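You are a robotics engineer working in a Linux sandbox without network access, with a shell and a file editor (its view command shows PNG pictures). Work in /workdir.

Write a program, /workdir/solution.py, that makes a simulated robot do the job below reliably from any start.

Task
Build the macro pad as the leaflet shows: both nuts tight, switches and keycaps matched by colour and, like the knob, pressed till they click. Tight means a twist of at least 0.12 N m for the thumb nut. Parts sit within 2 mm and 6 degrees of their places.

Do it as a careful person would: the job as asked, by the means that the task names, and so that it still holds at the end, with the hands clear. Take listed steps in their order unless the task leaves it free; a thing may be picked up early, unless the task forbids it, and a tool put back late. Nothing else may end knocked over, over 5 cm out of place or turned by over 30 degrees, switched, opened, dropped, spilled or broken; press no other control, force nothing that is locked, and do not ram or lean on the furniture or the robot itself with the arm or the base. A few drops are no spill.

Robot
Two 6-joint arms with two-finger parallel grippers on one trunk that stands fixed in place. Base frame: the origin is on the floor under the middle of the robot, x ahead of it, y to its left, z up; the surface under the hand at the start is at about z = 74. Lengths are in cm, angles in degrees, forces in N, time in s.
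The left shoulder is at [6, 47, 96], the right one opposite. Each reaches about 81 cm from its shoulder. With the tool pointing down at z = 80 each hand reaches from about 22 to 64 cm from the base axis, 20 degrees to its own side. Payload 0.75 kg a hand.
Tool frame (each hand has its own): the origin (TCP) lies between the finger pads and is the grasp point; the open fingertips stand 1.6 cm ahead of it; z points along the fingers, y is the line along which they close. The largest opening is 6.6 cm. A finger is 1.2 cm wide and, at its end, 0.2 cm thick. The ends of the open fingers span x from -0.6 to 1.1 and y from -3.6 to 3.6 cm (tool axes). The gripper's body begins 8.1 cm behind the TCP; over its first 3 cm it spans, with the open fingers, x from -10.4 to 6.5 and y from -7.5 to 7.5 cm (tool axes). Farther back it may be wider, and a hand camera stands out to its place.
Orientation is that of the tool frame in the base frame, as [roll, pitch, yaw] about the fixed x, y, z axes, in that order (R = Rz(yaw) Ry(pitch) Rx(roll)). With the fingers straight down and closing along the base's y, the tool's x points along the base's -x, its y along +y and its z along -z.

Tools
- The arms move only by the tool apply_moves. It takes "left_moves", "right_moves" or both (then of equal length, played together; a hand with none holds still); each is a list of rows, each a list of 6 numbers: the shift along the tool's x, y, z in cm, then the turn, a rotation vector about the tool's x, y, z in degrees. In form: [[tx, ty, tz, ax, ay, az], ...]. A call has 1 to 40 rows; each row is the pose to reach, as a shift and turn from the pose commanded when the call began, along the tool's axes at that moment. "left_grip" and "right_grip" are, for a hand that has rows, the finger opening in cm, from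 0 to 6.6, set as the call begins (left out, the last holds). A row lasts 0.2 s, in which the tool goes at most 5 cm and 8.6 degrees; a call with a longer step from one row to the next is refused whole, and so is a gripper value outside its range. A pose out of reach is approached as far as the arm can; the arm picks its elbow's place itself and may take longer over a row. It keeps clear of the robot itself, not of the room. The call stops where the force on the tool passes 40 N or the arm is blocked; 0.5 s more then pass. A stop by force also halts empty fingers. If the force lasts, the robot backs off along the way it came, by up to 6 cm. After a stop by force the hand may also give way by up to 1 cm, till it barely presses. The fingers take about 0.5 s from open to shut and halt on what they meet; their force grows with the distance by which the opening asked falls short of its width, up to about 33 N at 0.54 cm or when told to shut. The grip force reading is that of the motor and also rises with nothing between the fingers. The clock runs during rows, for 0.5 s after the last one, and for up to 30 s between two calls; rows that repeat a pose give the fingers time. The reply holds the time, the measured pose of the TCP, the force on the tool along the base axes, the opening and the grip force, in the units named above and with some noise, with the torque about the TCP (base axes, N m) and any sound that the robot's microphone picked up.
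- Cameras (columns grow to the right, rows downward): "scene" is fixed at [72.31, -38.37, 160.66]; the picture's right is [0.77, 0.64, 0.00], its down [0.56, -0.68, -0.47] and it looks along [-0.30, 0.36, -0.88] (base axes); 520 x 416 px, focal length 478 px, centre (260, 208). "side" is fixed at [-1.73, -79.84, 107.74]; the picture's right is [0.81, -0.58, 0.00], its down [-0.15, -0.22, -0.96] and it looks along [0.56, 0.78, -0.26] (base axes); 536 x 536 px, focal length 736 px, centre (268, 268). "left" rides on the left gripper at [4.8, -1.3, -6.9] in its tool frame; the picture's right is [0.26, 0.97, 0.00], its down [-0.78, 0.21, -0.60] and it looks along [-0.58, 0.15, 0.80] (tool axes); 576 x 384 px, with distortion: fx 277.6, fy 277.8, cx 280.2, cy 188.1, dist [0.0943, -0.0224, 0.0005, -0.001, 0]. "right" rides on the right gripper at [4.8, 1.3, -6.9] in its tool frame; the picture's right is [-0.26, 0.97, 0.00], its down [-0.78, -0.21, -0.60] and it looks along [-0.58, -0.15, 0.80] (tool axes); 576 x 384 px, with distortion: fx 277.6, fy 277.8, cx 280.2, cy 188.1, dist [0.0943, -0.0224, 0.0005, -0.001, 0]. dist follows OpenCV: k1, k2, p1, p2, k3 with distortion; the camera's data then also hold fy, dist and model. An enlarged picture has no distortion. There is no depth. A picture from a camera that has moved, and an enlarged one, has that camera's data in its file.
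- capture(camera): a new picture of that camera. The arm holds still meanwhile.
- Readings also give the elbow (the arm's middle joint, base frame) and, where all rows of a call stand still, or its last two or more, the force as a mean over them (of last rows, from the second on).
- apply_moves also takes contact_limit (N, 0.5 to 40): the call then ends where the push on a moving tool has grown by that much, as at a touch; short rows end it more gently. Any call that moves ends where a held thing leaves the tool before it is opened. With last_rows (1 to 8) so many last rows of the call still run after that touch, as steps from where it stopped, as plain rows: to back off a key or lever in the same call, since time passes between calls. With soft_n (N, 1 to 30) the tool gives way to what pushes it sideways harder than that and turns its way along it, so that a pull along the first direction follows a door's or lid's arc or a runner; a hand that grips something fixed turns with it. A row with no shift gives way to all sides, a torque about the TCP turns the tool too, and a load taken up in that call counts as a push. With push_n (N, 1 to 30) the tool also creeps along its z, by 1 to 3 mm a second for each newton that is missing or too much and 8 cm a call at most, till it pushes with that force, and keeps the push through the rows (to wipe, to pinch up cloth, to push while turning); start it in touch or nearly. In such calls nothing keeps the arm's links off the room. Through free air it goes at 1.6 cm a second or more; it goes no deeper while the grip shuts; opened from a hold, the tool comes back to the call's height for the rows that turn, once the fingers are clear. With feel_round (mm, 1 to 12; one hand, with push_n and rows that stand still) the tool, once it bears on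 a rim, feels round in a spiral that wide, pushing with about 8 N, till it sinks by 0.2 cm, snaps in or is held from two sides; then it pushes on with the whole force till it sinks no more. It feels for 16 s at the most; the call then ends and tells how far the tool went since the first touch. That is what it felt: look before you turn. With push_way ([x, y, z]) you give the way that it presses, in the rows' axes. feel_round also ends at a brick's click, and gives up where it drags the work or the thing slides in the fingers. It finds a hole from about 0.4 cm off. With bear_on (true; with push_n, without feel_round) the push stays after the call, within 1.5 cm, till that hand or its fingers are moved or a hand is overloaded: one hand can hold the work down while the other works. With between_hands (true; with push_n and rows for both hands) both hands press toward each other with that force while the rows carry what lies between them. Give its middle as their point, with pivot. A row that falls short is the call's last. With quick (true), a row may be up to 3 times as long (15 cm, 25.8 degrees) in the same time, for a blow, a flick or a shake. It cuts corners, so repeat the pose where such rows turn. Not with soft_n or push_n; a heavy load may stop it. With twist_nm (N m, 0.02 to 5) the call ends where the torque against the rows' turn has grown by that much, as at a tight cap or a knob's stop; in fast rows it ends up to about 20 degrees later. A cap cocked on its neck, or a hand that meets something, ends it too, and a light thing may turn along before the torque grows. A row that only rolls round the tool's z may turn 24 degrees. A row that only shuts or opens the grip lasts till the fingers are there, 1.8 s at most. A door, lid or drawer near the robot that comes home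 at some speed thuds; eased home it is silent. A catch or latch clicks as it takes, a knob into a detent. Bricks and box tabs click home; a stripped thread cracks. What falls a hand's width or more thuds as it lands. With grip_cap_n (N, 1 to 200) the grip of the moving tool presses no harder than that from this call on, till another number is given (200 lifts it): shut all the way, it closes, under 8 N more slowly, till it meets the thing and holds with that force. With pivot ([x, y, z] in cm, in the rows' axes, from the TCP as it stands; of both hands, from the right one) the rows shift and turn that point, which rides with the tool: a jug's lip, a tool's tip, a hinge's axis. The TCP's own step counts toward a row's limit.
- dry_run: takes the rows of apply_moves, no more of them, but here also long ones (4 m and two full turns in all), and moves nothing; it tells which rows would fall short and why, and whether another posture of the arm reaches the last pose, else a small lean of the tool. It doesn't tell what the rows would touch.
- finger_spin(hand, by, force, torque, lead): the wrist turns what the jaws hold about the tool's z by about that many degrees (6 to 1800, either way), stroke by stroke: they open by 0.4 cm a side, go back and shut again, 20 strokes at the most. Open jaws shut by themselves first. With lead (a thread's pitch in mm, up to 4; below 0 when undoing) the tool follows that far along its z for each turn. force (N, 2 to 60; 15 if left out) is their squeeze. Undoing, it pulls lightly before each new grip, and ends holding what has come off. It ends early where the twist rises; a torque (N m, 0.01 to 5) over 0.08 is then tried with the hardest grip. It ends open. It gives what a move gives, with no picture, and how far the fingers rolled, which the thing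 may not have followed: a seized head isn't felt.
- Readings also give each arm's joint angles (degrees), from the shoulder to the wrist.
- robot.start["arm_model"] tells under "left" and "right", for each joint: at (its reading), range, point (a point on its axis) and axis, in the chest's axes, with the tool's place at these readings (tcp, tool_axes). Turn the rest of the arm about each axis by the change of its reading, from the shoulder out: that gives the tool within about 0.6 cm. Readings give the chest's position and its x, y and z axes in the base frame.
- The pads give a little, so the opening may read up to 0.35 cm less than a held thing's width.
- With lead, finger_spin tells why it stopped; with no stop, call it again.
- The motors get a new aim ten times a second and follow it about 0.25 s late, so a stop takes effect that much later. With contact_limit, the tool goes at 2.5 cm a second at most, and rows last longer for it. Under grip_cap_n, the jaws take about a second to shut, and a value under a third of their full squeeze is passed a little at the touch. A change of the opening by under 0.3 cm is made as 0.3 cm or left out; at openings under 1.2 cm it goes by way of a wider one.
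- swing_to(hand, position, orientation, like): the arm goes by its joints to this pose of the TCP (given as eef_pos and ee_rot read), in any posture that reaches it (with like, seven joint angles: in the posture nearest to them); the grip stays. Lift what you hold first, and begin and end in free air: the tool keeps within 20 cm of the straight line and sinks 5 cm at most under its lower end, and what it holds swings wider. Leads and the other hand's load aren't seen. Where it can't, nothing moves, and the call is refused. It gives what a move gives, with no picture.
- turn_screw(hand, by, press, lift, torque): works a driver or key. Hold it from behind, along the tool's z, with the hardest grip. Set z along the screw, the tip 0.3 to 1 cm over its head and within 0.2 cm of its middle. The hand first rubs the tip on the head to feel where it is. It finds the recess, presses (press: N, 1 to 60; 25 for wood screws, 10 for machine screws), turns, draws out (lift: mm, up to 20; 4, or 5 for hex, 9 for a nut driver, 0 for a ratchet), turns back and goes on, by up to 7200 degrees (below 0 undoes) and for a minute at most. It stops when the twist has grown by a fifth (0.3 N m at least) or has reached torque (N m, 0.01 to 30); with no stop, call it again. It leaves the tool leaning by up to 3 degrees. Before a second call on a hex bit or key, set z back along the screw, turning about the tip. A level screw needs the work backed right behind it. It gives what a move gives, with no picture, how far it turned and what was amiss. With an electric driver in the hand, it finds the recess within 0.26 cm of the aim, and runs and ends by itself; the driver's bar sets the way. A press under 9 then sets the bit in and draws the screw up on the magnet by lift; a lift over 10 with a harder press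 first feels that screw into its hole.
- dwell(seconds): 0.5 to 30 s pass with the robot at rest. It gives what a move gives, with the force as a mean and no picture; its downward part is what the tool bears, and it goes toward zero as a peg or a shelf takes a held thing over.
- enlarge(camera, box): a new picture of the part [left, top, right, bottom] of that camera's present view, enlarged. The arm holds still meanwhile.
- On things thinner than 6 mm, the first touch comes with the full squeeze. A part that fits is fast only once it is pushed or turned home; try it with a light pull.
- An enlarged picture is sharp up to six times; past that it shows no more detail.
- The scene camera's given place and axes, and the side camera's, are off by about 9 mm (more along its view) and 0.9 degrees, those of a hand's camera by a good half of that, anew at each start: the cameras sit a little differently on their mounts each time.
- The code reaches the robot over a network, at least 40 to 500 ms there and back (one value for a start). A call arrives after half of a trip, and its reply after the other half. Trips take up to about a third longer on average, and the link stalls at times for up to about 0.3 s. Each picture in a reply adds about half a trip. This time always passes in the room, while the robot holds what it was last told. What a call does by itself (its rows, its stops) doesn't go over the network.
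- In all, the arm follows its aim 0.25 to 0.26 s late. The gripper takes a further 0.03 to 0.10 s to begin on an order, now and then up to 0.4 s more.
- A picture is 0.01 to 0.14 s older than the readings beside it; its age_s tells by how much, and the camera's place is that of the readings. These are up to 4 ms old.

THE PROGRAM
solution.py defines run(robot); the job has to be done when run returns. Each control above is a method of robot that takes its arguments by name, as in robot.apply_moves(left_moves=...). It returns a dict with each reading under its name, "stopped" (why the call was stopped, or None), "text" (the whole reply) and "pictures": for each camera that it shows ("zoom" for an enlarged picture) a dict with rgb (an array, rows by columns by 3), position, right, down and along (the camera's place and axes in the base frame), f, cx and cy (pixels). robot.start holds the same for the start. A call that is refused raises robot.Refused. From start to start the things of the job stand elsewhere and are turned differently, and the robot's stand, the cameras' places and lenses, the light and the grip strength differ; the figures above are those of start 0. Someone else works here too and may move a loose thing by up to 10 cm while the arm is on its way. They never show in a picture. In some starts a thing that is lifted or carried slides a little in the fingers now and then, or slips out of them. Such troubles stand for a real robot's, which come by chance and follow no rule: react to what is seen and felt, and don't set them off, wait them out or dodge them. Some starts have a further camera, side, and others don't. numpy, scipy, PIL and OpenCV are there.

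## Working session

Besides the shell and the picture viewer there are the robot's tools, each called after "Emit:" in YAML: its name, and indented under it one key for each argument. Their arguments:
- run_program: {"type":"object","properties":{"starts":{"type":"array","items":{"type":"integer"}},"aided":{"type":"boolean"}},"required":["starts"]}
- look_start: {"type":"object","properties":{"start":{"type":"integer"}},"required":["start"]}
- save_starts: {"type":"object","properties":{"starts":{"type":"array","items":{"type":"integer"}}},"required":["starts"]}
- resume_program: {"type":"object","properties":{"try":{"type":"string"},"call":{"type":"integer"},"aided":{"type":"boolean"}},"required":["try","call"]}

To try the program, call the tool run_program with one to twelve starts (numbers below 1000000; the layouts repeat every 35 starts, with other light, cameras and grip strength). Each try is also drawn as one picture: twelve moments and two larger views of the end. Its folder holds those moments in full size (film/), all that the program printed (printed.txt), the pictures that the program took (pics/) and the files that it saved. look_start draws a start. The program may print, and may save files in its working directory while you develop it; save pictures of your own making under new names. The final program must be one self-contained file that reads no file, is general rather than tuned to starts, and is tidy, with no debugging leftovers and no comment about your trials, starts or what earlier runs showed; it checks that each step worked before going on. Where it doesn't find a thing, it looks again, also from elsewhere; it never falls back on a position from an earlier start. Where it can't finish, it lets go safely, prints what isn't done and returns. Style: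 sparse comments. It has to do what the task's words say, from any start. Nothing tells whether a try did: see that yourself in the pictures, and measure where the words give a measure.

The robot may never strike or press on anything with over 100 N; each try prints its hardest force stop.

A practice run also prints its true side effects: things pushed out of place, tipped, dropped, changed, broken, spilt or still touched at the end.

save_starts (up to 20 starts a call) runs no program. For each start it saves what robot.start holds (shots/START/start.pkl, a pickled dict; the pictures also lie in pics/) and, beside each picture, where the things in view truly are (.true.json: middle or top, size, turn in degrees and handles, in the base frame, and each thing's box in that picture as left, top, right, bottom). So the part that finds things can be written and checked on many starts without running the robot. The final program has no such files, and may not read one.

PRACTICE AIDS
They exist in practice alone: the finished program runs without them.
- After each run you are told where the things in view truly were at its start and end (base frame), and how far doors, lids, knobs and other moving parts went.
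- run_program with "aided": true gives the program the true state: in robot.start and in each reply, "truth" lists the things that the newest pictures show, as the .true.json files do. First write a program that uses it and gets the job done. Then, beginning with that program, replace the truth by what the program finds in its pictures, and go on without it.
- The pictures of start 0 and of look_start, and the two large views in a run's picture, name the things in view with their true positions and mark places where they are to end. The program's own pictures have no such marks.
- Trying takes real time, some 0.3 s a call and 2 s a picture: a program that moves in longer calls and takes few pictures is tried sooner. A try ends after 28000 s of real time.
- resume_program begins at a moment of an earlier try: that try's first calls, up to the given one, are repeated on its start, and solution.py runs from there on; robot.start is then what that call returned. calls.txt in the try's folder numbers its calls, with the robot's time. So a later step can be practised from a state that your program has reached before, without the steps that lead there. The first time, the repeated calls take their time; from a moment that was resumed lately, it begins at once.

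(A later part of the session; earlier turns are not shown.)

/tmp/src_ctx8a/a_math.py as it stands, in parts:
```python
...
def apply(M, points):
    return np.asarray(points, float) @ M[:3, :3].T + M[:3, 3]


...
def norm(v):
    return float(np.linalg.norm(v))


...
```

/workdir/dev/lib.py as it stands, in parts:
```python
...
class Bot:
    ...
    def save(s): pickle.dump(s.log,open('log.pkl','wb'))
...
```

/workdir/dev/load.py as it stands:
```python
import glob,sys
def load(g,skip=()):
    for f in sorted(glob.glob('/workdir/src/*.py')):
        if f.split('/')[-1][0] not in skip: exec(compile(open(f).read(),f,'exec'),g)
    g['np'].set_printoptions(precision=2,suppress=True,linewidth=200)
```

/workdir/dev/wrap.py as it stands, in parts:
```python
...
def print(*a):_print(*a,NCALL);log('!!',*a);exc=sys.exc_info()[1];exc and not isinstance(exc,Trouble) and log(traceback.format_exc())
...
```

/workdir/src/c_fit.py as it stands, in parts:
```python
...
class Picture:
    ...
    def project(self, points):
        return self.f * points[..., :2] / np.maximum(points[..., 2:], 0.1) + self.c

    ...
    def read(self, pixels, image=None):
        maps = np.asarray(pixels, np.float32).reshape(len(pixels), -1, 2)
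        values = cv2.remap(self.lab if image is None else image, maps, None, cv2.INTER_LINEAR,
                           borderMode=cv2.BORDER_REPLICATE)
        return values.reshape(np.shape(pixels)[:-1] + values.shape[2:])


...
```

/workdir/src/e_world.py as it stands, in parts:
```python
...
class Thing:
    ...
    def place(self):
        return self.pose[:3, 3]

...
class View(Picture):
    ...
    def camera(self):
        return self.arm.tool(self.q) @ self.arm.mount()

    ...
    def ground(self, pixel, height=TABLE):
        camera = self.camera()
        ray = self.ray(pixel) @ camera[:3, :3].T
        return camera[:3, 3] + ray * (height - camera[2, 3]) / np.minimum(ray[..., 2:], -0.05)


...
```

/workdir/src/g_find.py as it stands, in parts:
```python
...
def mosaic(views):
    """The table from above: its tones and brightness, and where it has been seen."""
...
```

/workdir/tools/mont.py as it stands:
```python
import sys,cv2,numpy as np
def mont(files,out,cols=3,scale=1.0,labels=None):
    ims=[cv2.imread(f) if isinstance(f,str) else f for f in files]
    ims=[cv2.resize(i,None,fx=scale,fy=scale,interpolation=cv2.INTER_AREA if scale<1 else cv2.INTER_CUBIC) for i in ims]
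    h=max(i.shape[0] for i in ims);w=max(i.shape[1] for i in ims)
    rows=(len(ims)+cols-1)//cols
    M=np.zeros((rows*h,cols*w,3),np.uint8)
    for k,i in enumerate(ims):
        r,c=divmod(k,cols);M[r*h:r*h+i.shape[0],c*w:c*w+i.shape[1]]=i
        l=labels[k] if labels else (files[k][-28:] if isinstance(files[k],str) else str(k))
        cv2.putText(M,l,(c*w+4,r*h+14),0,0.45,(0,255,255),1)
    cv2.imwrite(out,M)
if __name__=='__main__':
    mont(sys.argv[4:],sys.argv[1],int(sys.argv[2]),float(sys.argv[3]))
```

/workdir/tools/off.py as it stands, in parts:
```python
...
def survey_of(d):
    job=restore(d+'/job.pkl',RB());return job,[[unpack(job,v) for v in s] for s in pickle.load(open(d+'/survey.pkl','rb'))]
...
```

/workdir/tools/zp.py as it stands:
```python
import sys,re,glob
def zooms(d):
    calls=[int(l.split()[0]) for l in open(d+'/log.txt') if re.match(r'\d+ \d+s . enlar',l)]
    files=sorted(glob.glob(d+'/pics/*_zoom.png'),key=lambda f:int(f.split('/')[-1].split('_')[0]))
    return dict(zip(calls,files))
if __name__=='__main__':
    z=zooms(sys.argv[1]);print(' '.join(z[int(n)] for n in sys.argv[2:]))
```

```bash
cd /workdir && cat src/h_handle.py src/i_tow.py
```

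```text
# ---------------------------------------------------------------- taking and putting down

# Height of the fingertips over a part's foot, and the opening that the jaws read on it.
HOLDS = {'switch': (0.1, 1.46), 'cap': (0.08, 1.73), 'nut': (0.1, 1.67), 'knob': (0.12, 1.8),
         'board': (0.03, 5.13), 'plate': (-0.45, 5.74)}
SWITCH_FITTING_HOLD = 0.33
LEANS = (-30, 47)
SPOTS = planar(np.mgrid[23:50:1.0, -16:45:1.0].reshape(2, -1).T)
REACH = 55.0


def tips(point, yaw=0.0, lean=0.0):
    return downward(point, yaw, lean) @ frame((-PAD_X, 0, -TIP_Z))


def backed(pose, distance):
    return pose @ frame((0, 0, -distance))


def standoff(thing):
    return 7.0 if thing.kind in LARGE else 4.5


def bottom(thing, grasp):
    """The points of a held part and of the fingertips, in the part's frame."""
    return np.r_[thing.shape.points, apply(inv(grasp), finger_points(HOLDS[thing.kind][1]))]


def landing(thing, grasp):
    """A held part's pose on the table at z = 0: as near to upright as the hand can lean."""
    lean = np.degrees(np.arctan2(grasp[2, 0], -grasp[2, 2]))
    left = wrap(lean - np.clip(wrap(lean - 8) + 8, *LEANS))
    if abs(left) < 1:
        return np.eye(4)
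    pose = frame(R=turn(grasp[1, :3] * left)) @ frame(-MIDDLE)
    return lifted(pose, -apply(pose, bottom(thing, grasp))[:, 2].min())


class Way:
    """How to take a thing: the tool's pose in the thing's frame, and where to put it if it cannot be fitted so."""

    def __init__(self, arm, thing, angle, lean=0, skew=0, shift=0, spare=0):
        self.arm, self.angle, self.lean, self.goal = arm, angle, lean, None
        self.plain = not (skew or shift or spare or thing.tipped) and arm.hand == 'left' and abs(lean) <= 15 * (thing.kind == 'board')
        self.low, self.width = HOLDS[thing.kind]
        self.low = SWITCH_FITTING_HOLD if self.plain and thing.kind == 'switch' else max(self.low, min(TABLE - thing.place[2], 0))
        self.opening = min(self.width + 1.4 + abs(skew) / 40, 6.6)
        self.cost = abs(skew) / 6 + abs(shift) / 2 + 2 * spare
        square_on, turned = tips(MIDDLE + (shift, 0, 0), 0, lean), flat(0, 0, 0, angle + skew)
        over_ground = (lifted(thing.pose, -thing.heights.min()) if thing.tipped else np.eye(4)) @ turned @ square_on
        drop = apply(over_ground, finger_points(self.opening))[:, 2].min() - self.low - spare
        square_on = backed(square_on, -min(drop / max(-over_ground[2, 2], 0.3), 0.5 if thing.tipped else 9))
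        self.local = turned @ square_on
        self.grasp = inv(square_on) @ flat(0, 0, 0, -angle * (thing.kind in LARGE))
        self.slant = tilt_of(over_ground @ DOWN)


class Handler(Finder):
    def approachable(self, arm, pose, distance=4.5):
        return all(self.usable(arm, p) for p in (pose, backed(pose, distance), lifted(pose, 4)))

    def options(self, thing):
        """Angle of the jaws about the part's axis, lean about their line, skew to its sides, shift and extra height."""
        if thing.kind in LARGE:
            return itertools.product((0, 180), (0, 14, -14, 28, -28), (0,), (0, 2, -2, 3.8, -3.8)[:5 if thing.kind == 'board' else 3])
        angles = np.arange(0, 360, 90 if thing.kind not in ROUND else 30 if thing.spread is PROPPED else 15)
        spares = (0, 0.25, 0.5, 0.75) if thing.heights.min() > TABLE + 0.3 else (0,)
        if not thing.tipped:
            return itertools.product(angles, (0, 15, 30, 45), (0,) if thing.kind in ROUND else (0, -12, 12, -24, 24), (0,), spares)
        if thing.kind in ROUND and tilt_of(thing.pose) < 170:
            angles = np.degrees(np.arctan2(thing.pose[2, 1], thing.pose[2, 0])) + np.array([0, 180])
        slopes = np.abs([(thing.pose @ flat(0, 0, 0, angle))[2, 1] for angle in angles])
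        return itertools.product(angles[slopes < slopes.min() + 0.3], range(-180, 180, 6), (0,), (0,), spares)

    def ways(self, thing):
        """All ways to take a thing, the best first."""
        ways = []
        for arm, option in itertools.product(self.arms, self.options(thing)):
            way = Way(arm, thing, *option)
            pose = thing.pose @ way.local
            if arm.reach(thing.spot) < 76 and way.slant < 55 and self.approachable(arm, pose, standoff(thing)):
                room = min(self.room(backed(pose, d), way.opening, thing) for d in (0, 1.5))
                if room < 0.3 and thing.kind not in LARGE:
                    way.opening -= 0.6
                    room = min(self.room(backed(pose, d), way.opening, thing) for d in (0, 1.5)) - 0.15
                failed = sum(who is arm and norm(turn_of(inv(before) @ pose)) < 13 for who, before in thing.failures)
                way.cost += (way.slant / (50 if thing.tipped else 14) + tilt_of(landing(thing, way.grasp)) / 8 + 6 * failed
                             + abs(arm.solve(pose)[5]) / 90 + max(0.8 - room, 0) + 30 * max(0.15 - room, 0))
                ways.append(way)
        return sorted(ways, key=lambda way: way.cost)

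    def placings(self, kind, grasp, seat):
        """Poses on the pad at which the builder can set a part that it holds so, the best first."""
        turns = range(0, 360, 360 if kind in LARGE else 30 if kind in ROUND else 90)
        options = []
        for angle in turns:
            home = seat @ flat(0, 0, 0, angle)
            pose = self.pad.pose @ home @ inv(grasp)
            if self.approachable(self.builder, pose):
                crosswise = abs(pose[:3, 1] @ self.pad.pose[:3, 1])
                options.append((abs(self.builder.solve(pose)[5]) / 180 - 3 * crosswise * (kind != 'nut'), home))
        return [home for _, home in sorted(options, key=lambda option: option[0])]

    def direct(self, thing, way, seat):
        return way.plain and bool(self.placings(thing.kind, way.grasp, seat))

    def free_pose(self, arm, thing, grasp, seat=None, shunned=()):
        """A clear place on the table where this arm can put a thing and the builder can take it."""
        others = [t for t in self.things() + [self.tray, *shunned] if t is not thing]
        others += [Thing('knob', flat(spot.real, spot.imag)) for spot in self.hints]
        lying = landing(thing, grasp)
        tool, wanted = lying @ inv(grasp), 2.5 + np.ptp(thing.half) + 2 * (tilt_of(lying) > 1)
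        room = np.min([t.margin(SPOTS) for t in others], 0) - thing.half.min()
        cost = (0.1 * np.abs(SPOTS - thing.spot) + 2 * np.maximum(wanted - room, 0) + 0.3 * np.maximum(28 - SPOTS.real, 0)
                + 0.5 * np.maximum(self.builder.reach(SPOTS) - REACH + 4, 0))
        good = np.flatnonzero((room > 1.5) & (self.builder.reach(SPOTS) < REACH) & (SPOTS.real < self.leaflet - 9)
                              & (arm.reach(SPOTS) < 57 + 20 * norm(tool[:2, 2])))
        trial, heading = copy.copy(thing), yaw_of(tool @ DOWN)
        for k in good[np.argsort(cost[good])][:200]:
            point = (SPOTS[k].real, SPOTS[k].imag, TABLE)
            for angle in (0, -30, 30, -60, 60, -90, 90, -120, 120):
                trial.pose = flat(*point, arm.bearing(point) + angle - heading)
                if any(t.margin(trial.rim()).min() < 1.2 or trial.margin(t.spot) < 2.2 for t in others):
                    continue
                if self.approachable(arm, trial.pose @ tool) and self.room(trial.pose @ tool, 6.6, thing) > 0.4 and (
                        seat is None or any(self.direct(trial, way, seat) and self.approachable(self.builder, trial.pose @ way.local)
                                            for way in (Way(self.builder, trial, angle) for angle in (0, 180)))):
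                    return trial.pose
        return None

    def choose(self, thing, seat=None, shunned=()):
        """The best way to fit a part straight away, or else to bring it to a better place."""
        ways = self.ways(thing)
        for way in ways:
            if seat is not None and way.cost < ways[0].cost + 5 and self.direct(thing, way, seat):
                return way
        tried = set()
        for way in ways:
            if (way.arm, way.lean) not in tried:
                tried.add((way.arm, way.lean))
                way.goal = self.free_pose(way.arm, thing, way.grasp, seat, shunned)
                if way.goal is not None:
                    return way
        raise Trouble(f'no way to take the {thing}')

    def follow_hints(self):
        """Look round the places where a part went missing or may have been covered."""
        views = self.survey([(spot.real + dx, spot.imag) for spot in self.hints for dx in (-5.5, 5.5)])
        self.hints = []
        self.scan(views)
        return views

    def locate(self, kind, colour=None):
        """A loose part of this kind and colour, searched for if none is known."""
        def known():
            return max((t for t in self.loose if (t.kind, t.colour) == (kind, colour)), key=lambda t: t.score, default=None)

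        if kind in LARGE and not known():
            self.loose.append(self.find_large(kind, self.survey(SURVEYS[0])))
        for everywhere in (False, True):
            if not known() and everywhere:
                self.searches += 1
                views = self.survey(SURVEYS[self.searches % 2], (0, 25, -25, 40, -40)[self.searches % 5])
                self.scan(views)
            elif not known():
                views = self.follow_hints()
            if not known():
                self.hunt(kind, colour, views)
        if not known():
            raise Trouble(f'the {kind} is not to be found')
        return known()

    def forget(self, thing):
        self.loose = [t for t in self.loose if t is not thing]
        self.hints.append(thing.spot)

    def confirm_large(self, arm, thing):
        view = View(arm, thing.place, 20)
        found = self.sight(view, thing, 1.5, (-5, 0, 5))
        if found:
            self.world.move(thing, view.camera() @ found.pose)
            self.world.update(view, thing, found)
        elif not self.seek(thing, 10):
            self.loose.remove(thing)
        return found is not None

    def confirm_small(self, arm, thing):
        view, colour = View(arm, thing.middle, 8), thing.colour
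        kind, found = identify(view, thing.middle * (1, 1, 0) + TABLE * UP, 1.5)
        anyhow = self.stray(view, thing.kind, colour, thing.middle, 1.5)
        pose = self.rested(view, thing.kind, anyhow)
        lead = 0.04 if tilt_of(pose) < 30 and pose[2, 3] < TABLE + 0.5 else -0.03
        if (tilt_of(pose) > 8 or pose[2, 3] > TABLE + 0.5) and anyhow.score > max(found.score + lead, 0.48):
            spin = yaw_of(inv(pose) @ thing.pose)
            thing.spread = PROPPED
            self.world.move(thing, pose @ flat(0, 0, 0, spin if thing.kind in ROUND else 90 * round(spin / 90)))
            return True
        seen, found = self.enter(view, kind, found) if found.score > (0.43 if kind == thing.kind else 0.55) else (None, None)
        if seen is not thing:
            self.forget(thing)
            return False
        self.world.move(thing, view.camera() @ found.pose)
        self.world.update(view, thing, found)
        return thing.colour == colour

    def confirm(self, arm, thing):
        """Look closely at a part below the hand; False if it is not as it was thought to be."""
        before = thing.pose
        there = (self.confirm_large if thing.kind in LARGE else self.confirm_small)(arm, thing)
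        shift = gap(before, thing.pose)
        return there and norm(shift[:3]) < 1.2 and norm(shift[3:]) < 12

    def close_in(self, arm, pose, narrow=False, slack=0.25, overshoot=1.0):
        """Bring the open fingers down to a grasp."""
        over = lifted(pose, 0.65 + slack if narrow else 0.4)
        check(arm.follow(arm.line(arm.tool(), backed(over, 1.5)) + arm.line(backed(over, 1.5), over, 0.5)))
        for again in range(3):
            if again:
                check(arm.slide(over))
            arm.settle(over, side=0.12 if narrow else 0.25, height=0.35)
            height = arm.sink(pose)
            if height > -overshoot:
                break
        if height > slack:
            raise Trouble('the fingers do not get down beside the part')

    def take(self, thing, way):
        arm = way.arm
        thing.failures.append((arm, thing.pose @ way.local))
        self.travel(arm, backed(thing.pose @ way.local, standoff(thing)), way.opening)
        if not self.confirm(arm, thing):
            thing.failures.pop()
            return False
        pose = thing.pose @ way.local
        self.close_in(arm, pose, thing.kind in LARGE, 0.35 - min(way.low, 0.1) + 0.25 * thing.tipped,
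                      0.07 if thing.kind == 'switch' and way.goal is None else 1.0)
        arm.stay(0, 3)
        thing.grasp = way.grasp.copy()
        thing.grasp[::2, 3] = apply(inv(arm.tool()), thing.place)[::2]
        if abs(arm.reading('width') - way.width) > 0.22:
            if arm.reading('width') < 0.6:
                self.forget(thing)
            arm.stay(way.opening, 2)
            arm.slide(backed(pose, 3))
            return False
        self.loose.remove(thing)
        self.held, self.holder, thing.failures = thing, arm, []
        check(arm.slide(lifted(arm.tool(), 3)))
        return True

    def gauge(self):
        """Measure how the held part lies in the fingers; False if that cannot be made out."""
        arm, thing = self.holder, self.held
        view = View(arm, apply(arm.tool() @ thing.grasp, MIDDLE), 22 if thing.kind in LARGE else 5)
        pose = inv(arm.mount()) @ thing.grasp
        found = fit(view, thing.shape, pose, (0.2, 0.03, 0.06, 1, 5, 2), 0.25)
        if found.score < 0.6 or norm(gap(pose, found.pose)[:3]) > 0.2:
            poses = [pose @ step((0, 0, 0, 0, angle, 0)) for angle in (0, -8, 8, -16, 16)]
            found = max(found, search(view, thing.shape, poses, 1.0, (0.5, 0.05, 0.5, 1, 8, 2), 0.05)[0], key=lambda f: f.score)
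        if found.score > 0.42:
            thing.grasp = arm.mount() @ found.pose
        return found.score > 0.42

    def let_go(self, play=0.8):
        arm, thing = self.holder, self.held
        if not arm.clicked:
            arm.play([arm.joints()])
        arm.stay(arm.reading('width') + play + 0.15, 2)
        if arm.clicked:
            arm.play([arm.joints()])
        self.world.move(thing, arm.tool() @ thing.grasp)
        self.held = None
        check(arm.slide(backed(arm.tool(), 3.5), pace=1.0))

    def put_down(self, goal):
        arm, thing = self.holder, self.held
        lying = landing(thing, thing.grasp)
        self.travel(arm, lifted(goal @ lying @ inv(thing.grasp), 3))
        self.gauge()
        pose = goal @ lying @ inv(thing.grasp)
        pose = lifted(pose, TABLE - apply(goal @ lying, bottom(thing, thing.grasp))[:, 2].min())
        check(arm.slide(lifted(pose, 0.45), pace=1.0))
        if arm.sink(lifted(pose, -0.15)) > 0.55 and planar(goal[:3, 3]) not in self.hints:
            self.hints.append(planar(goal[:3, 3]))
            raise Trouble(f'something lies where the {thing} was to go')
        self.loose.append(thing)
        if thing.kind not in LARGE:
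            thing.rest, thing.spread = goal, RESTING if tilt_of(lying) < 45 else PROPPED
        self.let_go(1.2)

    def fetch(self, kind, colour, seat):
        """Get a part into the builder's hand so that it can be set on its seat."""
        for _ in range(14):
            thing = self.locate(kind, colour)
            way = self.choose(thing, seat)
            if self.take(thing, way):
                if way.goal is None:
                    return thing
                self.put_down(way.goal)
        raise Trouble(f'the {kind} cannot be got hold of')


# ---------------------------------------------------------------- bringing the case within reach

WHEELBASE, STRIDE = 13.2, 1.5
HEADINGS = np.exp(2j * np.pi * np.arange(16) / 16)
LANDMARKS = planar([*SEATS.values(), ENCODER, *STUDS])


def tow_paths(centre, axis, steps=14):
    """The case trails a stud like a trailer: its centre, axis and that stud by start, stud, heading and step."""
    end = np.array([-1, 1])[:, None]
    forward = axis[:, None, None] * end * np.ones(len(HEADINGS))
    hitch, track = centre[:, None, None] + STUDS[1][0] * forward, []
    for _ in range(steps):
        hitch = hitch + STRIDE * HEADINGS
        forward = forward * np.exp(1j * STRIDE / WHEELBASE * (HEADINGS / forward).imag)
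        track.append((hitch - STUDS[1][0] * forward, forward * end, hitch))
    return np.moveaxis(track, 0, -1)


class Tower(Handler):
    def shortfall(self, centre, axis):
        """How far the seats of a case so placed lie outside the builder's working area."""
        spots = np.asarray(centre)[..., None] + np.asarray(axis)[..., None] * LANDMARKS
        return np.max([self.builder.reach(spots) - REACH, 24 - spots.real, spots.real - self.leaflet + 8], (0, -1))

    def tow_plans(self):
        """First legs of the cheapest tows in one or two legs: the stud, its course, and the case's poses."""
        things, half = [self.tray, *self.loose], self.pad.half
        tolls = np.array([1000] + [{'plate': 1000, 'board': 25}.get(t.kind, 6) for t in self.loose])
        rims = [t.rim() if t.kind in (*LARGE, 'tray') else np.array([t.spot]) for t in things]
        start = np.array([self.pad.spot]), np.exp(1j * np.radians([yaw_of(self.pad.pose)]))
        needs = [min(margin(rim, *start, half).min() - 0.3, 1.2 if len(rim) > 1 else 2.3) for rim in rims]

        def leg(centre, axis, swept):
            centre, axis, hitch = tow_paths(centre, axis)
            room = np.stack([margin(rim, centre[..., None], axis[..., None], half).min(-1) for rim in rims], -1)
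            swept = np.logical_or.accumulate(room < needs, 3) | swept[:, None, None, None]
            nose = centre.real + half[0] * np.abs(axis.real) + half[1] * np.abs(axis.imag)
            reach = np.min([np.maximum.accumulate(arm.reach(hitch), -1) for arm in self.arms], 0)
            pushed = np.maximum(-(HEADINGS[:, None] / (hitch - centre)).real * STUDS[1][0] - 0.4, 0)
            strain = 0.35 + 2 * pushed + 100 * (np.diff(nose, prepend=nose[..., :1]) > 0) * (nose > self.leaflet - 1)
            cost = 4 + np.cumsum(strain + 100 * (reach > 69) + 100 * (hitch.real < 23), -1)
            crowded = (np.maximum(2.8 - room, 0) * ~swept) @ [8 * (t.kind in LARGE) for t in things]
            total = cost + swept @ tolls + crowded + 15 * np.maximum(self.shortfall(centre, axis) + 0.5, 0)
            return centre, axis, hitch, swept, cost, total

        centre, axis, hitch, swept, cost, best = (a[0] for a in leg(*start, np.zeros((1, len(things)), bool)))
        onward = (cost + swept @ tolls < best.min()) & (np.arange(cost.shape[-1]) % 2 == 1)
        last = leg(centre[onward], axis[onward], swept[onward])
        second = (last[5] + cost[onward][:, None, None, None]).reshape(onward.sum(), cost.size)
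        direct, slots = best.copy(), np.cumsum(onward).reshape(best.shape) - 1
        best[onward] = np.minimum(best[onward], second.min(1))
        for end, heading, k in zip(*np.unravel_index(np.argsort(best, None)[:60], best.shape)):
            track = list(zip(centre[end, heading, :k + 1], axis[end, heading, :k + 1]))
            if best[end, heading, k] < direct[end, heading, k]:
                slot = slots[end, heading, k]
                *choice, n = np.unravel_index(second[slot].argmin(), best.shape)
                track += zip(last[0][(slot, *choice)][:n + 1], last[1][(slot, *choice)][:n + 1])
            poses = [flat(c.real, c.imag, TABLE, np.degrees(np.angle(a))) for c, a in track]
            in_way = [t for t, hit in zip(things, swept[end, heading, k]) if hit]
            if self.tray not in in_way:
                yield end, HEADINGS[heading] * STRIDE * (k + 1), poses, in_way

    def pinches(self, end, course):
        """An arm and its tool's pose, in the pad's frame, that can pinch this stud and draw it along."""
        nut = self.nuts[end] is not None
        foot = (DECK + 0.1 if self.stage > 1 else RIM + 0.1) + 0.3 * nut
        for lean, angle, arm in itertools.product((0, 15, 30, 42, 50), (0, -20, 20, -40, 40, -65, 65, -90, 90), self.arms):
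            slope = np.radians(lean)
            point = apply(self.pad.pose, (*STUDS[end], foot + 0.2 + 0.5 * np.sin(slope)))
            pose = tips(point, arm.bearing(point) + angle, lean) @ frame((0, 0, 0.2 * np.sin(slope)))
            if self.room(pose, 3.0 if nut else 2.2) > 0.1 and all(
                    self.approachable(arm, frame((s.real, s.imag, 0)) @ pose) for s in course * np.linspace(0, 1, 4)):
                return arm, inv(self.pad.pose) @ pose, 3.0 if nut else 2.2
        return None

    def check_pad(self):
        view = self.view_from_above(self.builder, self.pad.place, 26, self.builder.bearing(self.pad.place), width=26)
        if not (view and self.sight_pad(view, 3.0, range(-16, 17, 8)) or self.seek(self.pad, 10) or self.seek(self.pad, 18)):
            raise Trouble('the case is not to be found')

    def tow(self, arm, local, opening, course, poses):
        self.travel(arm, backed(self.pad.pose @ local, 6), opening)
        before = self.pad.spot
        if not self.sight_pad(View(arm, self.pad.place + RIM * UP, 22), 2.0) or abs(self.pad.spot - before) > 1.5:
            return self.check_pad()
        self.close_in(arm, self.pad.pose @ local)
        arm.stay(0, 3)
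        start = arm.tool()
        if arm.reading('width') > 0.2:
            arm.slide(frame((course.real, course.imag, 0)) @ start, pace=0.7, loaded=True)
            arm.play([arm.joints()])
        strides = round(abs(planar(arm.tool()[:3, 3] - start[:3, 3])) / STRIDE)
        arm.stay(opening + 0.6, 2)
        self.world.move(self.pad, [self.pad.pose, *poses][min(strides, len(poses))])
        check(arm.slide(backed(arm.tool(), 4)))
        self.check_pad()

    def bring_pad(self):
        """Draw the case into the builder's working area, first clearing what lies in its way."""
        for _ in range(16):
            if self.shortfall(self.pad.spot, np.exp(1j * np.radians(yaw_of(self.pad.pose)))) < 1.2:
                return
            for end, course, poses, in_way in self.tow_plans():
                pinch = self.pinches(end, course)
                if pinch:
                    break
            else:
                raise Trouble('the case cannot be drawn within reach')
            if not in_way:
                self.tow(*pinch, course, poses)
                continue
            way = self.choose(in_way[0], shunned=[Thing('case', pose) for pose in poses])
            if self.take(in_way[0], way):
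                self.put_down(way.goal)
            else:
                self.follow_hints()
        raise Trouble('the case does not come within reach')
```

```bash
cd /workdir && cat src/j_build.py; cat dev/driver.py; cat tools/off.py tools/plan2.py
```

```text
# ---------------------------------------------------------------- building the pad

ORDER = ('yellow', 'orange', 'red', 'pink', 'purple', 'blue', 'green')
# Height of a part's foot when home; above that: where it first meets the pad, counts as entered, and comes to rest.
FITS = {'board': (FLOOR, 0.6, 0.3, 0.0), 'plate': (RIM, 1.5, 0.45, 0.0), 'nut': (DECK, 1.0, 0.7, 0.5),
        'switch': (RIM, 0.5, 0.27, 0.15), 'cap': (RIM + 1.15, 0.35, 0.235, 0.12), 'knob': (FLOOR + 1.27, 1.3, 0.6, 0.12)}
TOPS = {'switch': 1.15, 'cap': 1.15, 'knob': 1.55}
STROKE, TIGHT = (140, -115), 0.175
PROBES = np.r_[0, 0, 0.08 * HEADINGS[[0, 8, 4, 12]], 0.15 * HEADINGS[[2, 10, 6, 14]]]


class Job(Tower):
    def offer(self, seat):
        """Enter the held part into its seat."""
        arm, thing = self.builder, self.held
        _, entry, entered, rest = FITS[thing.kind]
        home = self.placings(thing.kind, thing.grasp, seat)[0]
        for attempt, probe in enumerate(PROBES):
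            if attempt % 4 == 0:
                above = lifted(self.pad.pose @ home @ inv(thing.grasp), entry + 3)
                asides = [(x, y, 0) for y in (7.5, -8.5) for x in (0, 3, -3)] * (thing.kind in LARGE)
                self.travel(arm, next((above @ frame(p) for p in asides if self.usable(arm, above @ frame(p))), above))
                if not self.gauge():
                    raise Trouble(f'the {thing} lies askew in the fingers')
                if not self.sight_pad(View(arm, apply(self.pad.pose, home[:3, 3]), 24 if thing.kind in LARGE else 12)):
                    raise Trouble('the pad is not where it was')
                if thing.kind in LARGE:
                    check(arm.slide(above))
            pose, point = frame((probe.real, probe.imag, 0)) @ self.pad.pose @ home @ inv(thing.grasp), thing.grasp[:3, 3]
            check(arm.slide(lifted(pose, entry + 0.35), pace=1.0))
            arm.settle(lifted(pose, entry + 0.3), point, 0.08)
            # The fingertips meet the plate before a switch is fully in.
            hold = apply(inv(thing.grasp), (PAD_X, 0, TIP_Z))[2]
            enough = np.clip(entry + 0.08 - hold, entered, 0.35) if thing.kind == 'switch' else entered
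            if arm.sink(lifted(pose, rest - 0.15), point) + rest - 0.15 < enough:
                return
        raise Trouble(f'the {thing} does not enter its place')

    def hover(self, seat, height):
        """Stand the empty hand over a seat, its fingers closing across the rows of keys."""
        grasp = inv(tips(height * UP))
        pose = self.pad.pose @ self.placings('cap', grasp, seat)[0] @ inv(grasp)
        self.travel(self.builder, lifted(pose, 3.5), 3.0)
        return inv(self.pad.pose) @ pose

    def judge(self, view, base, kind, seat, heights):
        spread = (0.2, 0.2, 0.3, 5, 5, 3) if kind in LARGE else (0.03, 0.03, 0.5, 2, 2, 2)
        found = max((fit(view, SHAPES[kind], base @ lifted(seat, h), spread, 0.15, [(self.pad.shape, base)], spacing=3)
                     for h in heights), key=lambda f: f.score)
        return found.score, gap(base @ seat, found.pose)

    def inspect(self, kind, seat, heights=(0.0,)):
        """How high a part stands over its seat, seen in one picture with the pad; None if it is not there."""
        view = View(self.builder, apply(self.pad.pose, seat[:3, 3] + 0.5 * UP), 22 if kind in LARGE else 11)
        pad = self.sight_pad(view, blockers=[(SHAPES[kind], view.local(self.pad.pose @ lifted(seat, heights[-1] / 2)))])
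        if pad is None:
            raise Trouble('the pad is not where it was')
        score, off = self.judge(view, pad.pose, kind, seat, heights)
        if kind == 'switch':
            score = (score + self.judge(view, pad.pose, 'stem', seat @ step(off), (0,))[0]) / 2
        elif kind == 'cap':
            score = (score + 0.9 - self.judge(view, pad.pose, 'stem', lifted(seat, -TOPS['switch']), (0,))[0]) / 2
        square_in = norm(off[:2]) < 0.16 and off[2] > -0.25 and norm(off[3:5]) < (2.5 if kind in LARGE else 6)
        return off[2] if square_in and score > (0.42 if kind in ROUND else 0.52) else None

    def mount(self, kind, seat):
        self.pad.shape = self.pad.shape.joined(SHAPES[kind], seat, kind != 'plate')
        self.world.move(self.pad, self.pad.pose)
        self.filled += [seat] * (kind not in LARGE)

    def begin(self, again, seat, height):
        """Have the pad within reach; after a trouble, look for it first and stand the hand over the seat."""
        if again:
            self.check_pad()
        self.bring_pad()
        if again:
            self.hover(seat, height)

    def lay(self, again, kind):
        arm, seat = self.builder, frame(FITS[kind][0] * UP)
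        self.begin(again, seat, 4)
        height = self.inspect(kind, seat) if again else None
        if height is None or height > 0.3:
            thing = self.fetch(kind, None, seat)
            self.hints.append(thing.spot)
            self.offer(seat)
            self.let_go(0.7)
            self.loose.append(thing)
            check(arm.slide(lifted(arm.tool(), 4)))
            height = self.inspect(kind, seat)
            if height is None or height > 0.3:
                raise Trouble(f'the {kind} does not lie flat in its place')
        self.loose = [t for t in self.loose if t.kind != kind]
        self.mount(kind, seat)
        self.stage += 1

    def stroke(self, seat, height):
        """Grip the nut and turn it clockwise for one stroke; whether it is tight."""
        arm, centre = self.builder, apply(self.pad.pose, seat[:3, 3] + (max(height, 0) + 0.35) * UP)

        def at(angle, above=0.0):
            return tips(centre + above * UP, arm.bearing(centre) + angle)

        def angle_now():
            return wrap(yaw_of(arm.tool() @ DOWN) - arm.bearing(centre))

        if arm.tool()[2, 3] > at(0, 1.5)[2, 3]:
            self.travel(arm, at(STROKE[0], 2), 2.8)
            check(arm.slide(at(STROKE[0], 0.3), pace=0.6))
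        else:
            way_back = STROKE[0] - angle_now()
            check(arm.follow([arm.solve(at(STROKE[0] - way_back * (1 - s), 0.2)) for s in easing(way_back / 18)], quick=True))
        arm.settle(at(STROKE[0], 0.2), side=0.13, height=0.3)
        arm.sink(at(STROKE[0]), near=0.15)
        arm.stay(0, 2)
        if abs(arm.reading('width') - HOLDS['nut'][1]) > 0.22:
            raise Trouble('the nut is not between the fingers')
        guard = {'twist_nm': 0.12} if height < 0.22 else {}
        reply = arm.play([arm.solve(at(a)) for a in np.linspace(*STROKE, 34)[1:]], loaded=True, **guard)
        twists = [0.0, 0.0]
        if arm.reading('width') > 1 and (reply['stopped'] or height < 0.1 and arm.reading('ft_torque')[2] > 0.11):
            for angle in np.arange(angle_now(), -163, -5)[1:9]:
                check(arm.play([arm.solve(at(angle))], hold=2, loaded=True))
                twists.append(arm.reading('ft_torque')[2])
                if sorted(twists)[-2] > TIGHT + 0.04:
                    break
        arm.stay(2.8, 2)
        return np.mean(sorted(twists)[-2:]) > TIGHT

    def screw(self, again, end):
        arm, seat, heights = self.builder, frame((*STUDS[end], DECK)), (0, 0.25, 0.5, 0.75)
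        self.begin(again, seat, 1)
        if not again or self.inspect('nut', seat, heights) is None:
            self.fetch('nut', None, seat)
            self.offer(seat)
            self.let_go(1.0)
        tight = False
        for _ in range(8):
            height = self.inspect('nut', seat, heights)
            if height is None:
                self.hints.append(planar(apply(self.pad.pose, seat[:3, 3])))
                raise Trouble('the nut is not on its stud')
            if tight and height < 0.14:
                self.nuts[end] = True
                return self.mount('nut', seat)
            tight = any(self.stroke(seat, height - 0.057 * k) for k in range(3))
            check(arm.slide(lifted(arm.tool(), 3.5)))
        raise Trouble('the nut does not run down')

    def bear(self, limit):
        """Bear down harder and harder till it clicks."""
        arm, top = self.builder, self.builder.tool()[2, 3]
        for _ in range(10):
            if arm.clicked or arm.reading('wrist_force')[2] > limit or top - arm.tool()[2, 3] > 0.6 or arm.lean(5)['stopped']:
                break

    def press(self, pose):
        """Press a part home with the fingertips on its top."""
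        arm = self.builder
        check(arm.slide(lifted(pose, 0.8), pace=1.0, grip=0.65))
        arm.settle(lifted(pose, 0.7), side=0.08)
        arm.sink(lifted(pose, -0.3))
        self.bear(32)
        arm.play([arm.joints()])
        check(arm.slide(lifted(pose, 1.5), pace=1.0))

    def click(self, again, kind, colour, place):
        arm, seat, heights = self.builder, frame((*place, FITS[kind][0])), (0, 0.2, 0.4)
        self.begin(again, seat, TOPS[kind])
        if not again or self.inspect(kind, seat, heights) is None:
            self.fetch(kind, colour, seat)
            arm.clicked = False
            self.offer(seat)
            if kind != 'switch':
                self.bear(15)
            self.let_go()
        for presses in range(4):
            on_top = self.hover(seat, TOPS[kind])
            height = self.inspect(kind, seat, heights)
            if height is None:
                self.hints.append(planar(apply(self.pad.pose, seat[:3, 3])))
                raise Trouble(f'the {kind} is not in its place')
            if height < 0.2 and (arm.clicked or presses > 1):
                return self.mount(kind, seat)
            self.press(lifted(self.pad.pose @ on_top, height))
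        raise Trouble(f'the {kind} does not click home')

    def recover(self):
        """Empty the hands and raise them."""
        thing, arm = self.held, self.holder
        if thing is not None and arm.reading('width') < 0.6:
            self.held = None
            self.world.move(thing, arm.tool() @ thing.grasp)
            self.loose += [thing] * (thing.kind in LARGE)
            self.hints.append(thing.spot)
        for arm in self.arms:
            if not arm.parked:
                arm.play([arm.joints()])
                if self.held is None and arm.reading('width') < 2.5:
                    arm.stay(2.6, 2)
                arm.slide(lifted(arm.tool(), np.clip(TABLE + 9 - arm.tool()[2, 3], 0.5, 4)), pace=1.0)
        if self.held is not None:
            goal = self.free_pose(self.holder, thing, thing.grasp)
            if goal is None:
                raise Trouble(f'there is no room to put the {thing} down')
            self.put_down(goal)

    def steps(self):
        yield 'finding the parts', self.find_all
        yield 'the board', self.lay, 'board'
        yield 'the plate', self.lay, 'plate'
        for end in (0, 1):
            yield f'nut {end + 1}', self.screw, end
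        for kind in ('switch', 'cap'):
            for colour in ORDER:
                yield f'the {colour} {kind}', self.click, kind, colour, SEATS[colour]
        yield 'the knob', self.click, 'knob', None, ENCODER

    def persist(self, name, action, *arguments):
        self.builder.clicked = False
        for attempt in range(8):
            try:
                if attempt:
                    self.recover()
                action(attempt > 0, *arguments)
                return True
            except Exception as trouble:
                print(f'{name}: {str(trouble).splitlines()[0][:90]}')
        return False

    def withdraw(self):
        """Let go of everything and take the hands away."""
        for action in (self.recover, self.release, *(functools.partial(self.park, arm) for arm in self.arms)):
            try:
                action()
            except Exception as trouble:
                print(f'withdrawing: {trouble}')

    def release(self):
        if self.held is not None:
            arm = self.holder
            arm.sink(lifted(arm.tool(), -3))
            self.let_go()


def run(robot):
    job = Job(robot)
    steps = list(job.steps())
    while steps and job.persist(*steps[0]):
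        steps.pop(0)
    job.withdraw()
    print('Not done: ' + ', '.join(step[0] for step in steps) if steps else 'The macro pad is built.')
import sys; sys.path.insert(0,'/workdir/dev')
from load import load; load(globals()); exec(open('/workdir/dev/wrap.py').read())
trace(Job,'take','put_down','tow','find_large','survey','offer','persist','recover','stroke','press')
def run(robot):
    drive(Job(robot))
import sys,glob,os;sys.path[:0]=['/workdir/dev','/workdir/tools']
from load import load;load(globals());os.chdir('/tmp');RAW={k:globals()[k] for k in('fit','search','identify','end_for_end')};exec(open('/workdir/dev/wrap.py').read());globals().update(RAW);os.chdir('/workdir');print=_print;log=lambda *a:None
from mont import mont
class RB:start={}
def survey_of(d):
    job=restore(d+'/job.pkl',RB());return job,[[unpack(job,v) for v in s] for s in pickle.load(open(d+'/survey.pkl','rb'))]
import json
from zp import zooms
from PIL import Image
@functools.cache
def calls_of(d):
    return {int(l.split()[0]):l for l in open(d+'/log.txt') if re.match(r'\d+ \d+s ',l)},zooms(d)
def job_at(d,call):
    f=max((f for f in glob.glob(d+'/*_s*.pkl') if int(os.path.basename(f).split('_')[0])<=call),key=lambda f:int(os.path.basename(f).split('_')[0]))
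    return restore(f,RB())
def view_of(d,call,job):
    L,z=calls_of(d);j=json.load(open(z[call].replace('.png','.json')));j['rgb']=np.array(Image.open(z[call]).convert('RGB'))
    arm=job.arms[L[call].split()[2]=='r'];cam=frame(j['position'],Rotation.from_matrix(np.c_[j['right'],j['down'],j['along']]).as_matrix())
    e=arm.errors;arm.errors=e*0;global LOWEST,HIGHEST;lo,hi=LOWEST,HIGHEST;LOWEST,HIGHEST=lo-99,hi+99;q=arm.solve(cam@inv(MOUNT[arm.hand]));LOWEST,HIGHEST=lo,hi;arm.errors=e
    k=max(c for c in L if c<call and ' w' in L[c] and L[c].split()[2]==arm.hand[0])
    return unpack(job,dict(j,hand=arm.hand,q=q,opening=float(re.search(r' w([-\d.]+)',L[k])[1])))
import sys;sys.path.insert(0,'/workdir/tools')
exec(open('/workdir/tools/plan1.py').read().split("if __name__")[0])
import time
for n,l in sorted(layouts().items()):
    job=job_from(l);t0=time.time()
    if job.shortfall(job.pad.spot, np.exp(1j * np.radians(yaw_of(job.pad.pose)))) < 1.2:print(n,'no tow');continue
    for end,course,poses,in_way in job.tow_plans():
        p=job.pinches(end,course)
        if p:break
    c=Thing('case',poses[-1])
    print(n,p and p[0].hand,end,round(abs(course),1),len(poses),[str(t) for t in in_way],[(t.kind,round(c.margin(t.rim()).min(),1)) for t in job.loose if t.kind in LARGE],round(time.time()-t0,1),flush=True)
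```

```bash
cd /workdir && cat > solution.py <<'EOF'
import numpy as np
from PIL import Image
def run(robot):
    s=robot.start
    out=[]
    for w in (6.6,3.2,0):
        r=robot.apply_moves(right_moves=[[0]*6]*4,right_grip=w)
        p=np.array(r['right_eef_pos'])+(0,0,7)
        for cam in ('scene','side'):
            c=s['pictures'][cam];d=p-np.array(c['position'])
            z=d@np.array(c['along']);u=c['cx']+c['f']*d@np.array(c['right'])/z;v=c['cy']+c['f']*d@np.array(c['down'])/z
            h=c['f']*15/z
            im=robot.enlarge(camera=cam,box=[int(u-h),int(v-h),int(u+h),int(v+h)])['pictures']['zoom']['rgb']
            out.append(Image.fromarray(im).resize((480,480)))
    M=Image.new('RGB',(1440,960))
    for k,im in enumerate(out):M.paste(im,(k//2*480,k%2*480))
    M.save('hand.png')
EOF
```

```text
(no output)
```

Emit:
run_program:
  starts: [0]

```text
start 0: the program crashed; ended at 1 s after 2 calls; force stops 0; side effects: none; picture: runs/041_start0/film.png
truly, at the start (base frame, cm): macro pad case middle [53.7, -0.1, 75.6], turned -90.0 degrees; circuit board middle [40.5, 14.5, 76.4], turned -151.0 degrees; switch plate middle [49.5, 21.2, 75.5], turned -79.0 degrees; thumb nut middle [38.1, -16.1, 74.5], turned 19.0 degrees; thumb nut middle [44.8, 3.1, 74.5], turned -123.0 degrees; pad switch middle [36.9, -4.0, 74.8], turned 94.0 degrees; pad switch middle [33.4, -11.2, 74.8], turned -12.0 degrees; pad switch middle [37.4, -19.8, 74.8], turned 108.0 degrees; pad switch middle [28.1, -28.8, 74.8], turned 131.0 degrees; pad switch middle [46.0, -18.9, 74.8], turned -119.0 degrees; pad switch middle [38.4, -11.8, 74.8], turned -106.0 degrees; pad switch middle [42.9, -22.5, 74.8], turned -66.0 degrees; pad keycap middle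 [43.6, -8.2, 74.6], turned -169.0 degrees; pad keycap middle [53.5, -17.5, 74.6], turned -151.0 degrees; pad keycap middle [49.8, -24.3, 74.6], turned -92.0 degrees; pad keycap middle [51.7, -28.2, 74.6], turned -98.0 degrees
truly, at the end (base frame, cm): macro pad case middle [53.7, -0.1, 75.6], turned -90.0 degrees; circuit board middle [40.5, 14.5, 76.4], turned -151.0 degrees; switch plate middle [49.5, 21.2, 75.5], turned -79.0 degrees; thumb nut middle [38.1, -16.1, 74.5], turned 19.0 degrees; thumb nut middle [44.8, 3.1, 74.5], turned -123.0 degrees; pad switch middle [36.9, -4.0, 74.8], turned 94.0 degrees; pad switch middle [33.4, -11.2, 74.8], turned -12.0 degrees; pad switch middle [37.4, -19.8, 74.8], turned 108.0 degrees; pad switch middle [28.1, -28.8, 74.8], turned 131.0 degrees; pad switch middle [46.0, -18.9, 74.8], turned -119.0 degrees; pad switch middle [38.4, -11.8, 74.8], turned -106.0 degrees; pad switch middle [42.9, -22.5, 74.8], turned -66.0 degrees; pad keycap middle [43.6, -8.2, 74.6], turned -169.0 degrees; pad keycap middle [53.5, -17.5, 74.6], turned -151.0 degrees; pad keycap middle [49.8, -24.3, 74.6], turned -92.0 degrees; pad keycap middle [51.7, -28.2, 74.6], turned -98.0 degrees
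Traceback (most recent call last):
  File "solution.py", line 13, in run
    im=robot.enlarge(camera=cam,box=[int(u-h),int(v-h),int(u+h),int(v+h)])['pictures']['zoom']['rgb']
       ~~~~~~~~~~~~~^^^^^^^^^^^^^^^^^^^^^^^^^^^^^^^^^^^^^^^^^^^^^^^^^^^^^^
Refused: -21 is not a number from 0 to 520
```

```bash
cd /workdir && cat > solution.py <<'EOF'
import sys;sys.path.insert(0,'/workdir/dev');import load
import numpy as np
from PIL import Image
def run(robot):
    s=robot.start
    out=[]
    robot.apply_moves(right_moves=[[-k,k,0.7*k,0,0,0] for k in range(1,13)])
    for w in (6.6,3.2,0):
        r=robot.apply_moves(right_moves=[[0]*6]*4,right_grip=w)
        p=np.array(r['right_eef_pos'])+(0,0,7)
        for cam in ('scene','side'):
            c=s['pictures'][cam];d=p-np.array(c['position'])
            z=d@np.array(c['along']);u=c['cx']+c['f']*d@np.array(c['right'])/z;v=c['cy']+c['f']*d@np.array(c['down'])/z
            h=c['f']*13/z;H,W=c['rgb'].shape[:2]
            u,v=np.clip(u,h,W-h),np.clip(v,h,H-h)
            im=robot.enlarge(camera=cam,box=[int(u-h),int(v-h),int(u+h),int(v+h)])['pictures']['zoom']['rgb']
            out.append(Image.fromarray(im).resize((480,480)))
    M=Image.new('RGB',(1440,960))
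    for k,im in enumerate(out):M.paste(im,(k//2*480,k%2*480))
    M.save('hand.png')
EOF
```

```text
(no output)
```

Emit:
run_program:
  starts: [0]

```text
start 0: the program ran to its end; ended at 8 s after 10 calls; force stops 0; side effects: none; picture: runs/042_start0/film.png
truly, at the start (base frame, cm): macro pad case middle [53.7, -0.1, 75.6], turned -90.0 degrees; circuit board middle [40.5, 14.5, 76.4], turned -151.0 degrees; switch plate middle [49.5, 21.2, 75.5], turned -79.0 degrees; thumb nut middle [38.1, -16.1, 74.5], turned 19.0 degrees; thumb nut middle [44.8, 3.1, 74.5], turned -123.0 degrees; pad switch middle [36.9, -4.0, 74.8], turned 94.0 degrees; pad switch middle [33.4, -11.2, 74.8], turned -12.0 degrees; pad switch middle [37.4, -19.8, 74.8], turned 108.0 degrees; pad switch middle [28.1, -28.8, 74.8], turned 131.0 degrees; pad switch middle [46.0, -18.9, 74.8], turned -119.0 degrees; pad switch middle [38.4, -11.8, 74.8], turned -106.0 degrees; pad switch middle [42.9, -22.5, 74.8], turned -66.0 degrees; pad keycap middle [43.6, -8.2, 74.6], turned -169.0 degrees; pad keycap middle [53.5, -17.5, 74.6], turned -151.0 degrees; pad keycap middle [49.8, -24.3, 74.6], turned -92.0 degrees; pad keycap middle [51.7, -28.2, 74.6], turned -98.0 degrees
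truly, at the end (base frame, cm): macro pad case middle [53.7, -0.1, 75.6], turned -90.0 degrees; circuit board middle [40.5, 14.5, 76.4], turned -151.0 degrees; switch plate middle [49.5, 21.2, 75.5], turned -79.0 degrees; thumb nut middle [38.1, -16.1, 74.5], turned 19.0 degrees; thumb nut middle [44.8, 3.1, 74.5], turned -123.0 degrees; pad switch middle [36.9, -4.0, 74.8], turned 94.0 degrees; pad switch middle [33.4, -11.2, 74.8], turned -12.0 degrees; pad switch middle [37.4, -19.8, 74.8], turned 108.0 degrees; pad switch middle [28.1, -28.8, 74.8], turned 131.0 degrees; pad switch middle [46.0, -18.9, 74.8], turned -119.0 degrees; pad switch middle [38.4, -11.8, 74.8], turned -106.0 degrees; pad switch middle [42.9, -22.5, 74.8], turned -66.0 degrees; pad keycap middle [43.6, -8.2, 74.6], turned -169.0 degrees; pad keycap middle [53.5, -17.5, 74.6], turned -151.0 degrees; pad keycap middle [49.8, -24.3, 74.6], turned -92.0 degrees; pad keycap middle [51.7, -28.2, 74.6], turned -98.0 degrees
```

View /workdir/runs/042_start0/hand.png

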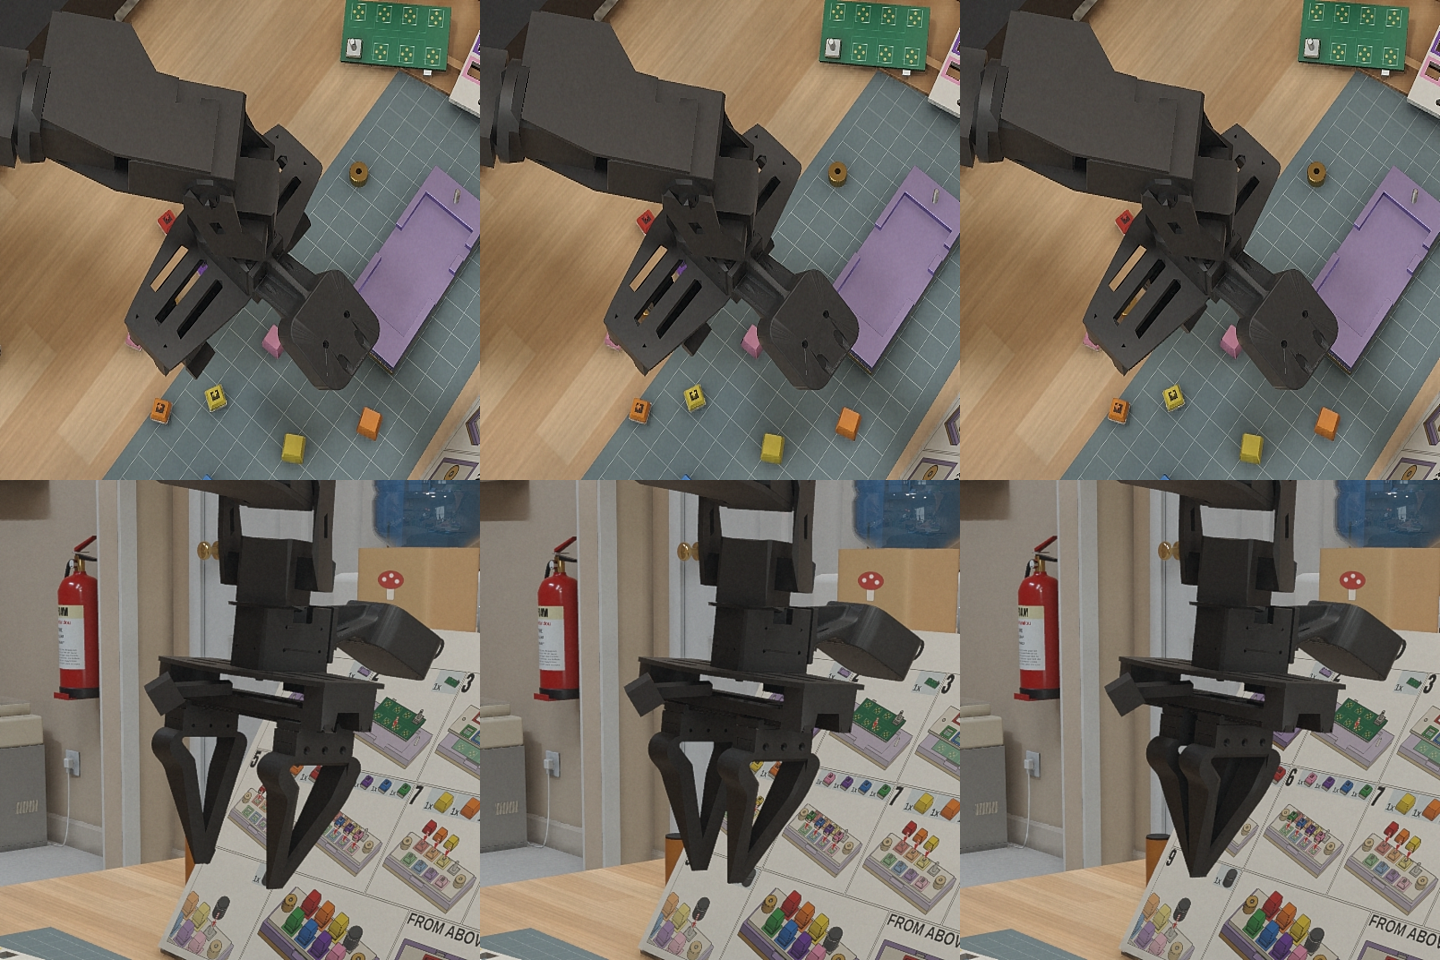

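```bash
cd /workdir && cat > /tmp/g1.py <<'EOF'
exec(open('/workdir/tools/off.py').read())
ims=[]
for d,k in (('037_start89',(69.1,-12.6)),('037_start92',(69.5,-16.2)),('038_start120',(71.9,-17.5)),('038_start116',(68.7,-17.7)),('037_start95',None)):
    job,S=survey_of('runs/'+d)
    knob=[t for t in job.loose if t.kind=='knob'][0]
    views=[v for s in S for v in s]
    v=min(views,key=lambda v:norm(v.ground(v.c)[:2]-knob.place[:2]))
    print(d,knob.place.round(1),job.leaflet,v.camera()[:3,3].round(1),v.arm.white.round(2))
    shade,light,seen=mosaic([v])
    sl=np.s_[140:,40:200]
    a=np.clip(np.linalg.norm(shade,axis=-1)/0.3*255,0,255)*seen
    rgb=v.read(v.project(apply(inv(v.camera()),GRID)),v.rgb)*seen[...,None]
    m=(np.linalg.norm(shade,axis=-1)<0.06)*seen*255;m2=(np.linalg.norm(shade,axis=-1)<0.1)*seen*255
    ims.append(np.hstack([x[sl][::-1,::-1] if x.ndim==3 else np.dstack([x[sl][::-1,::-1]]*3) for x in (rgb,a,m,m2)]))
Image.fromarray(np.uint8(np.vstack(ims))).resize((1280,920),0).save('/workdir/view/g1.png')
EOF
python /tmp/g1.py
```

```text
037_start89 [ 69.1 -12.6  74. ] 58.75 [ 42.9 -19.1 110.1] [ 0.06 -0.03]
037_start92 [ 69.5 -16.2  74. ] 58.5 [ 42.5 -18.3 109.2] [ 0.01 -0.03]
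038_start120 [ 71.9 -17.5  74. ] 63.75 [ 48.1 -25.7 109.7] [ 0.04 -0.03]
038_start116 [ 68.7 -17.7  74. ] 62.75 [ 44.  -32.3 110. ] [ 0.04 -0.04]
037_start95 [ 63.9 -14.6  74. ] 58.5 [ 33.4 -18.4 109.5] [-0.01 -0.  ]
```

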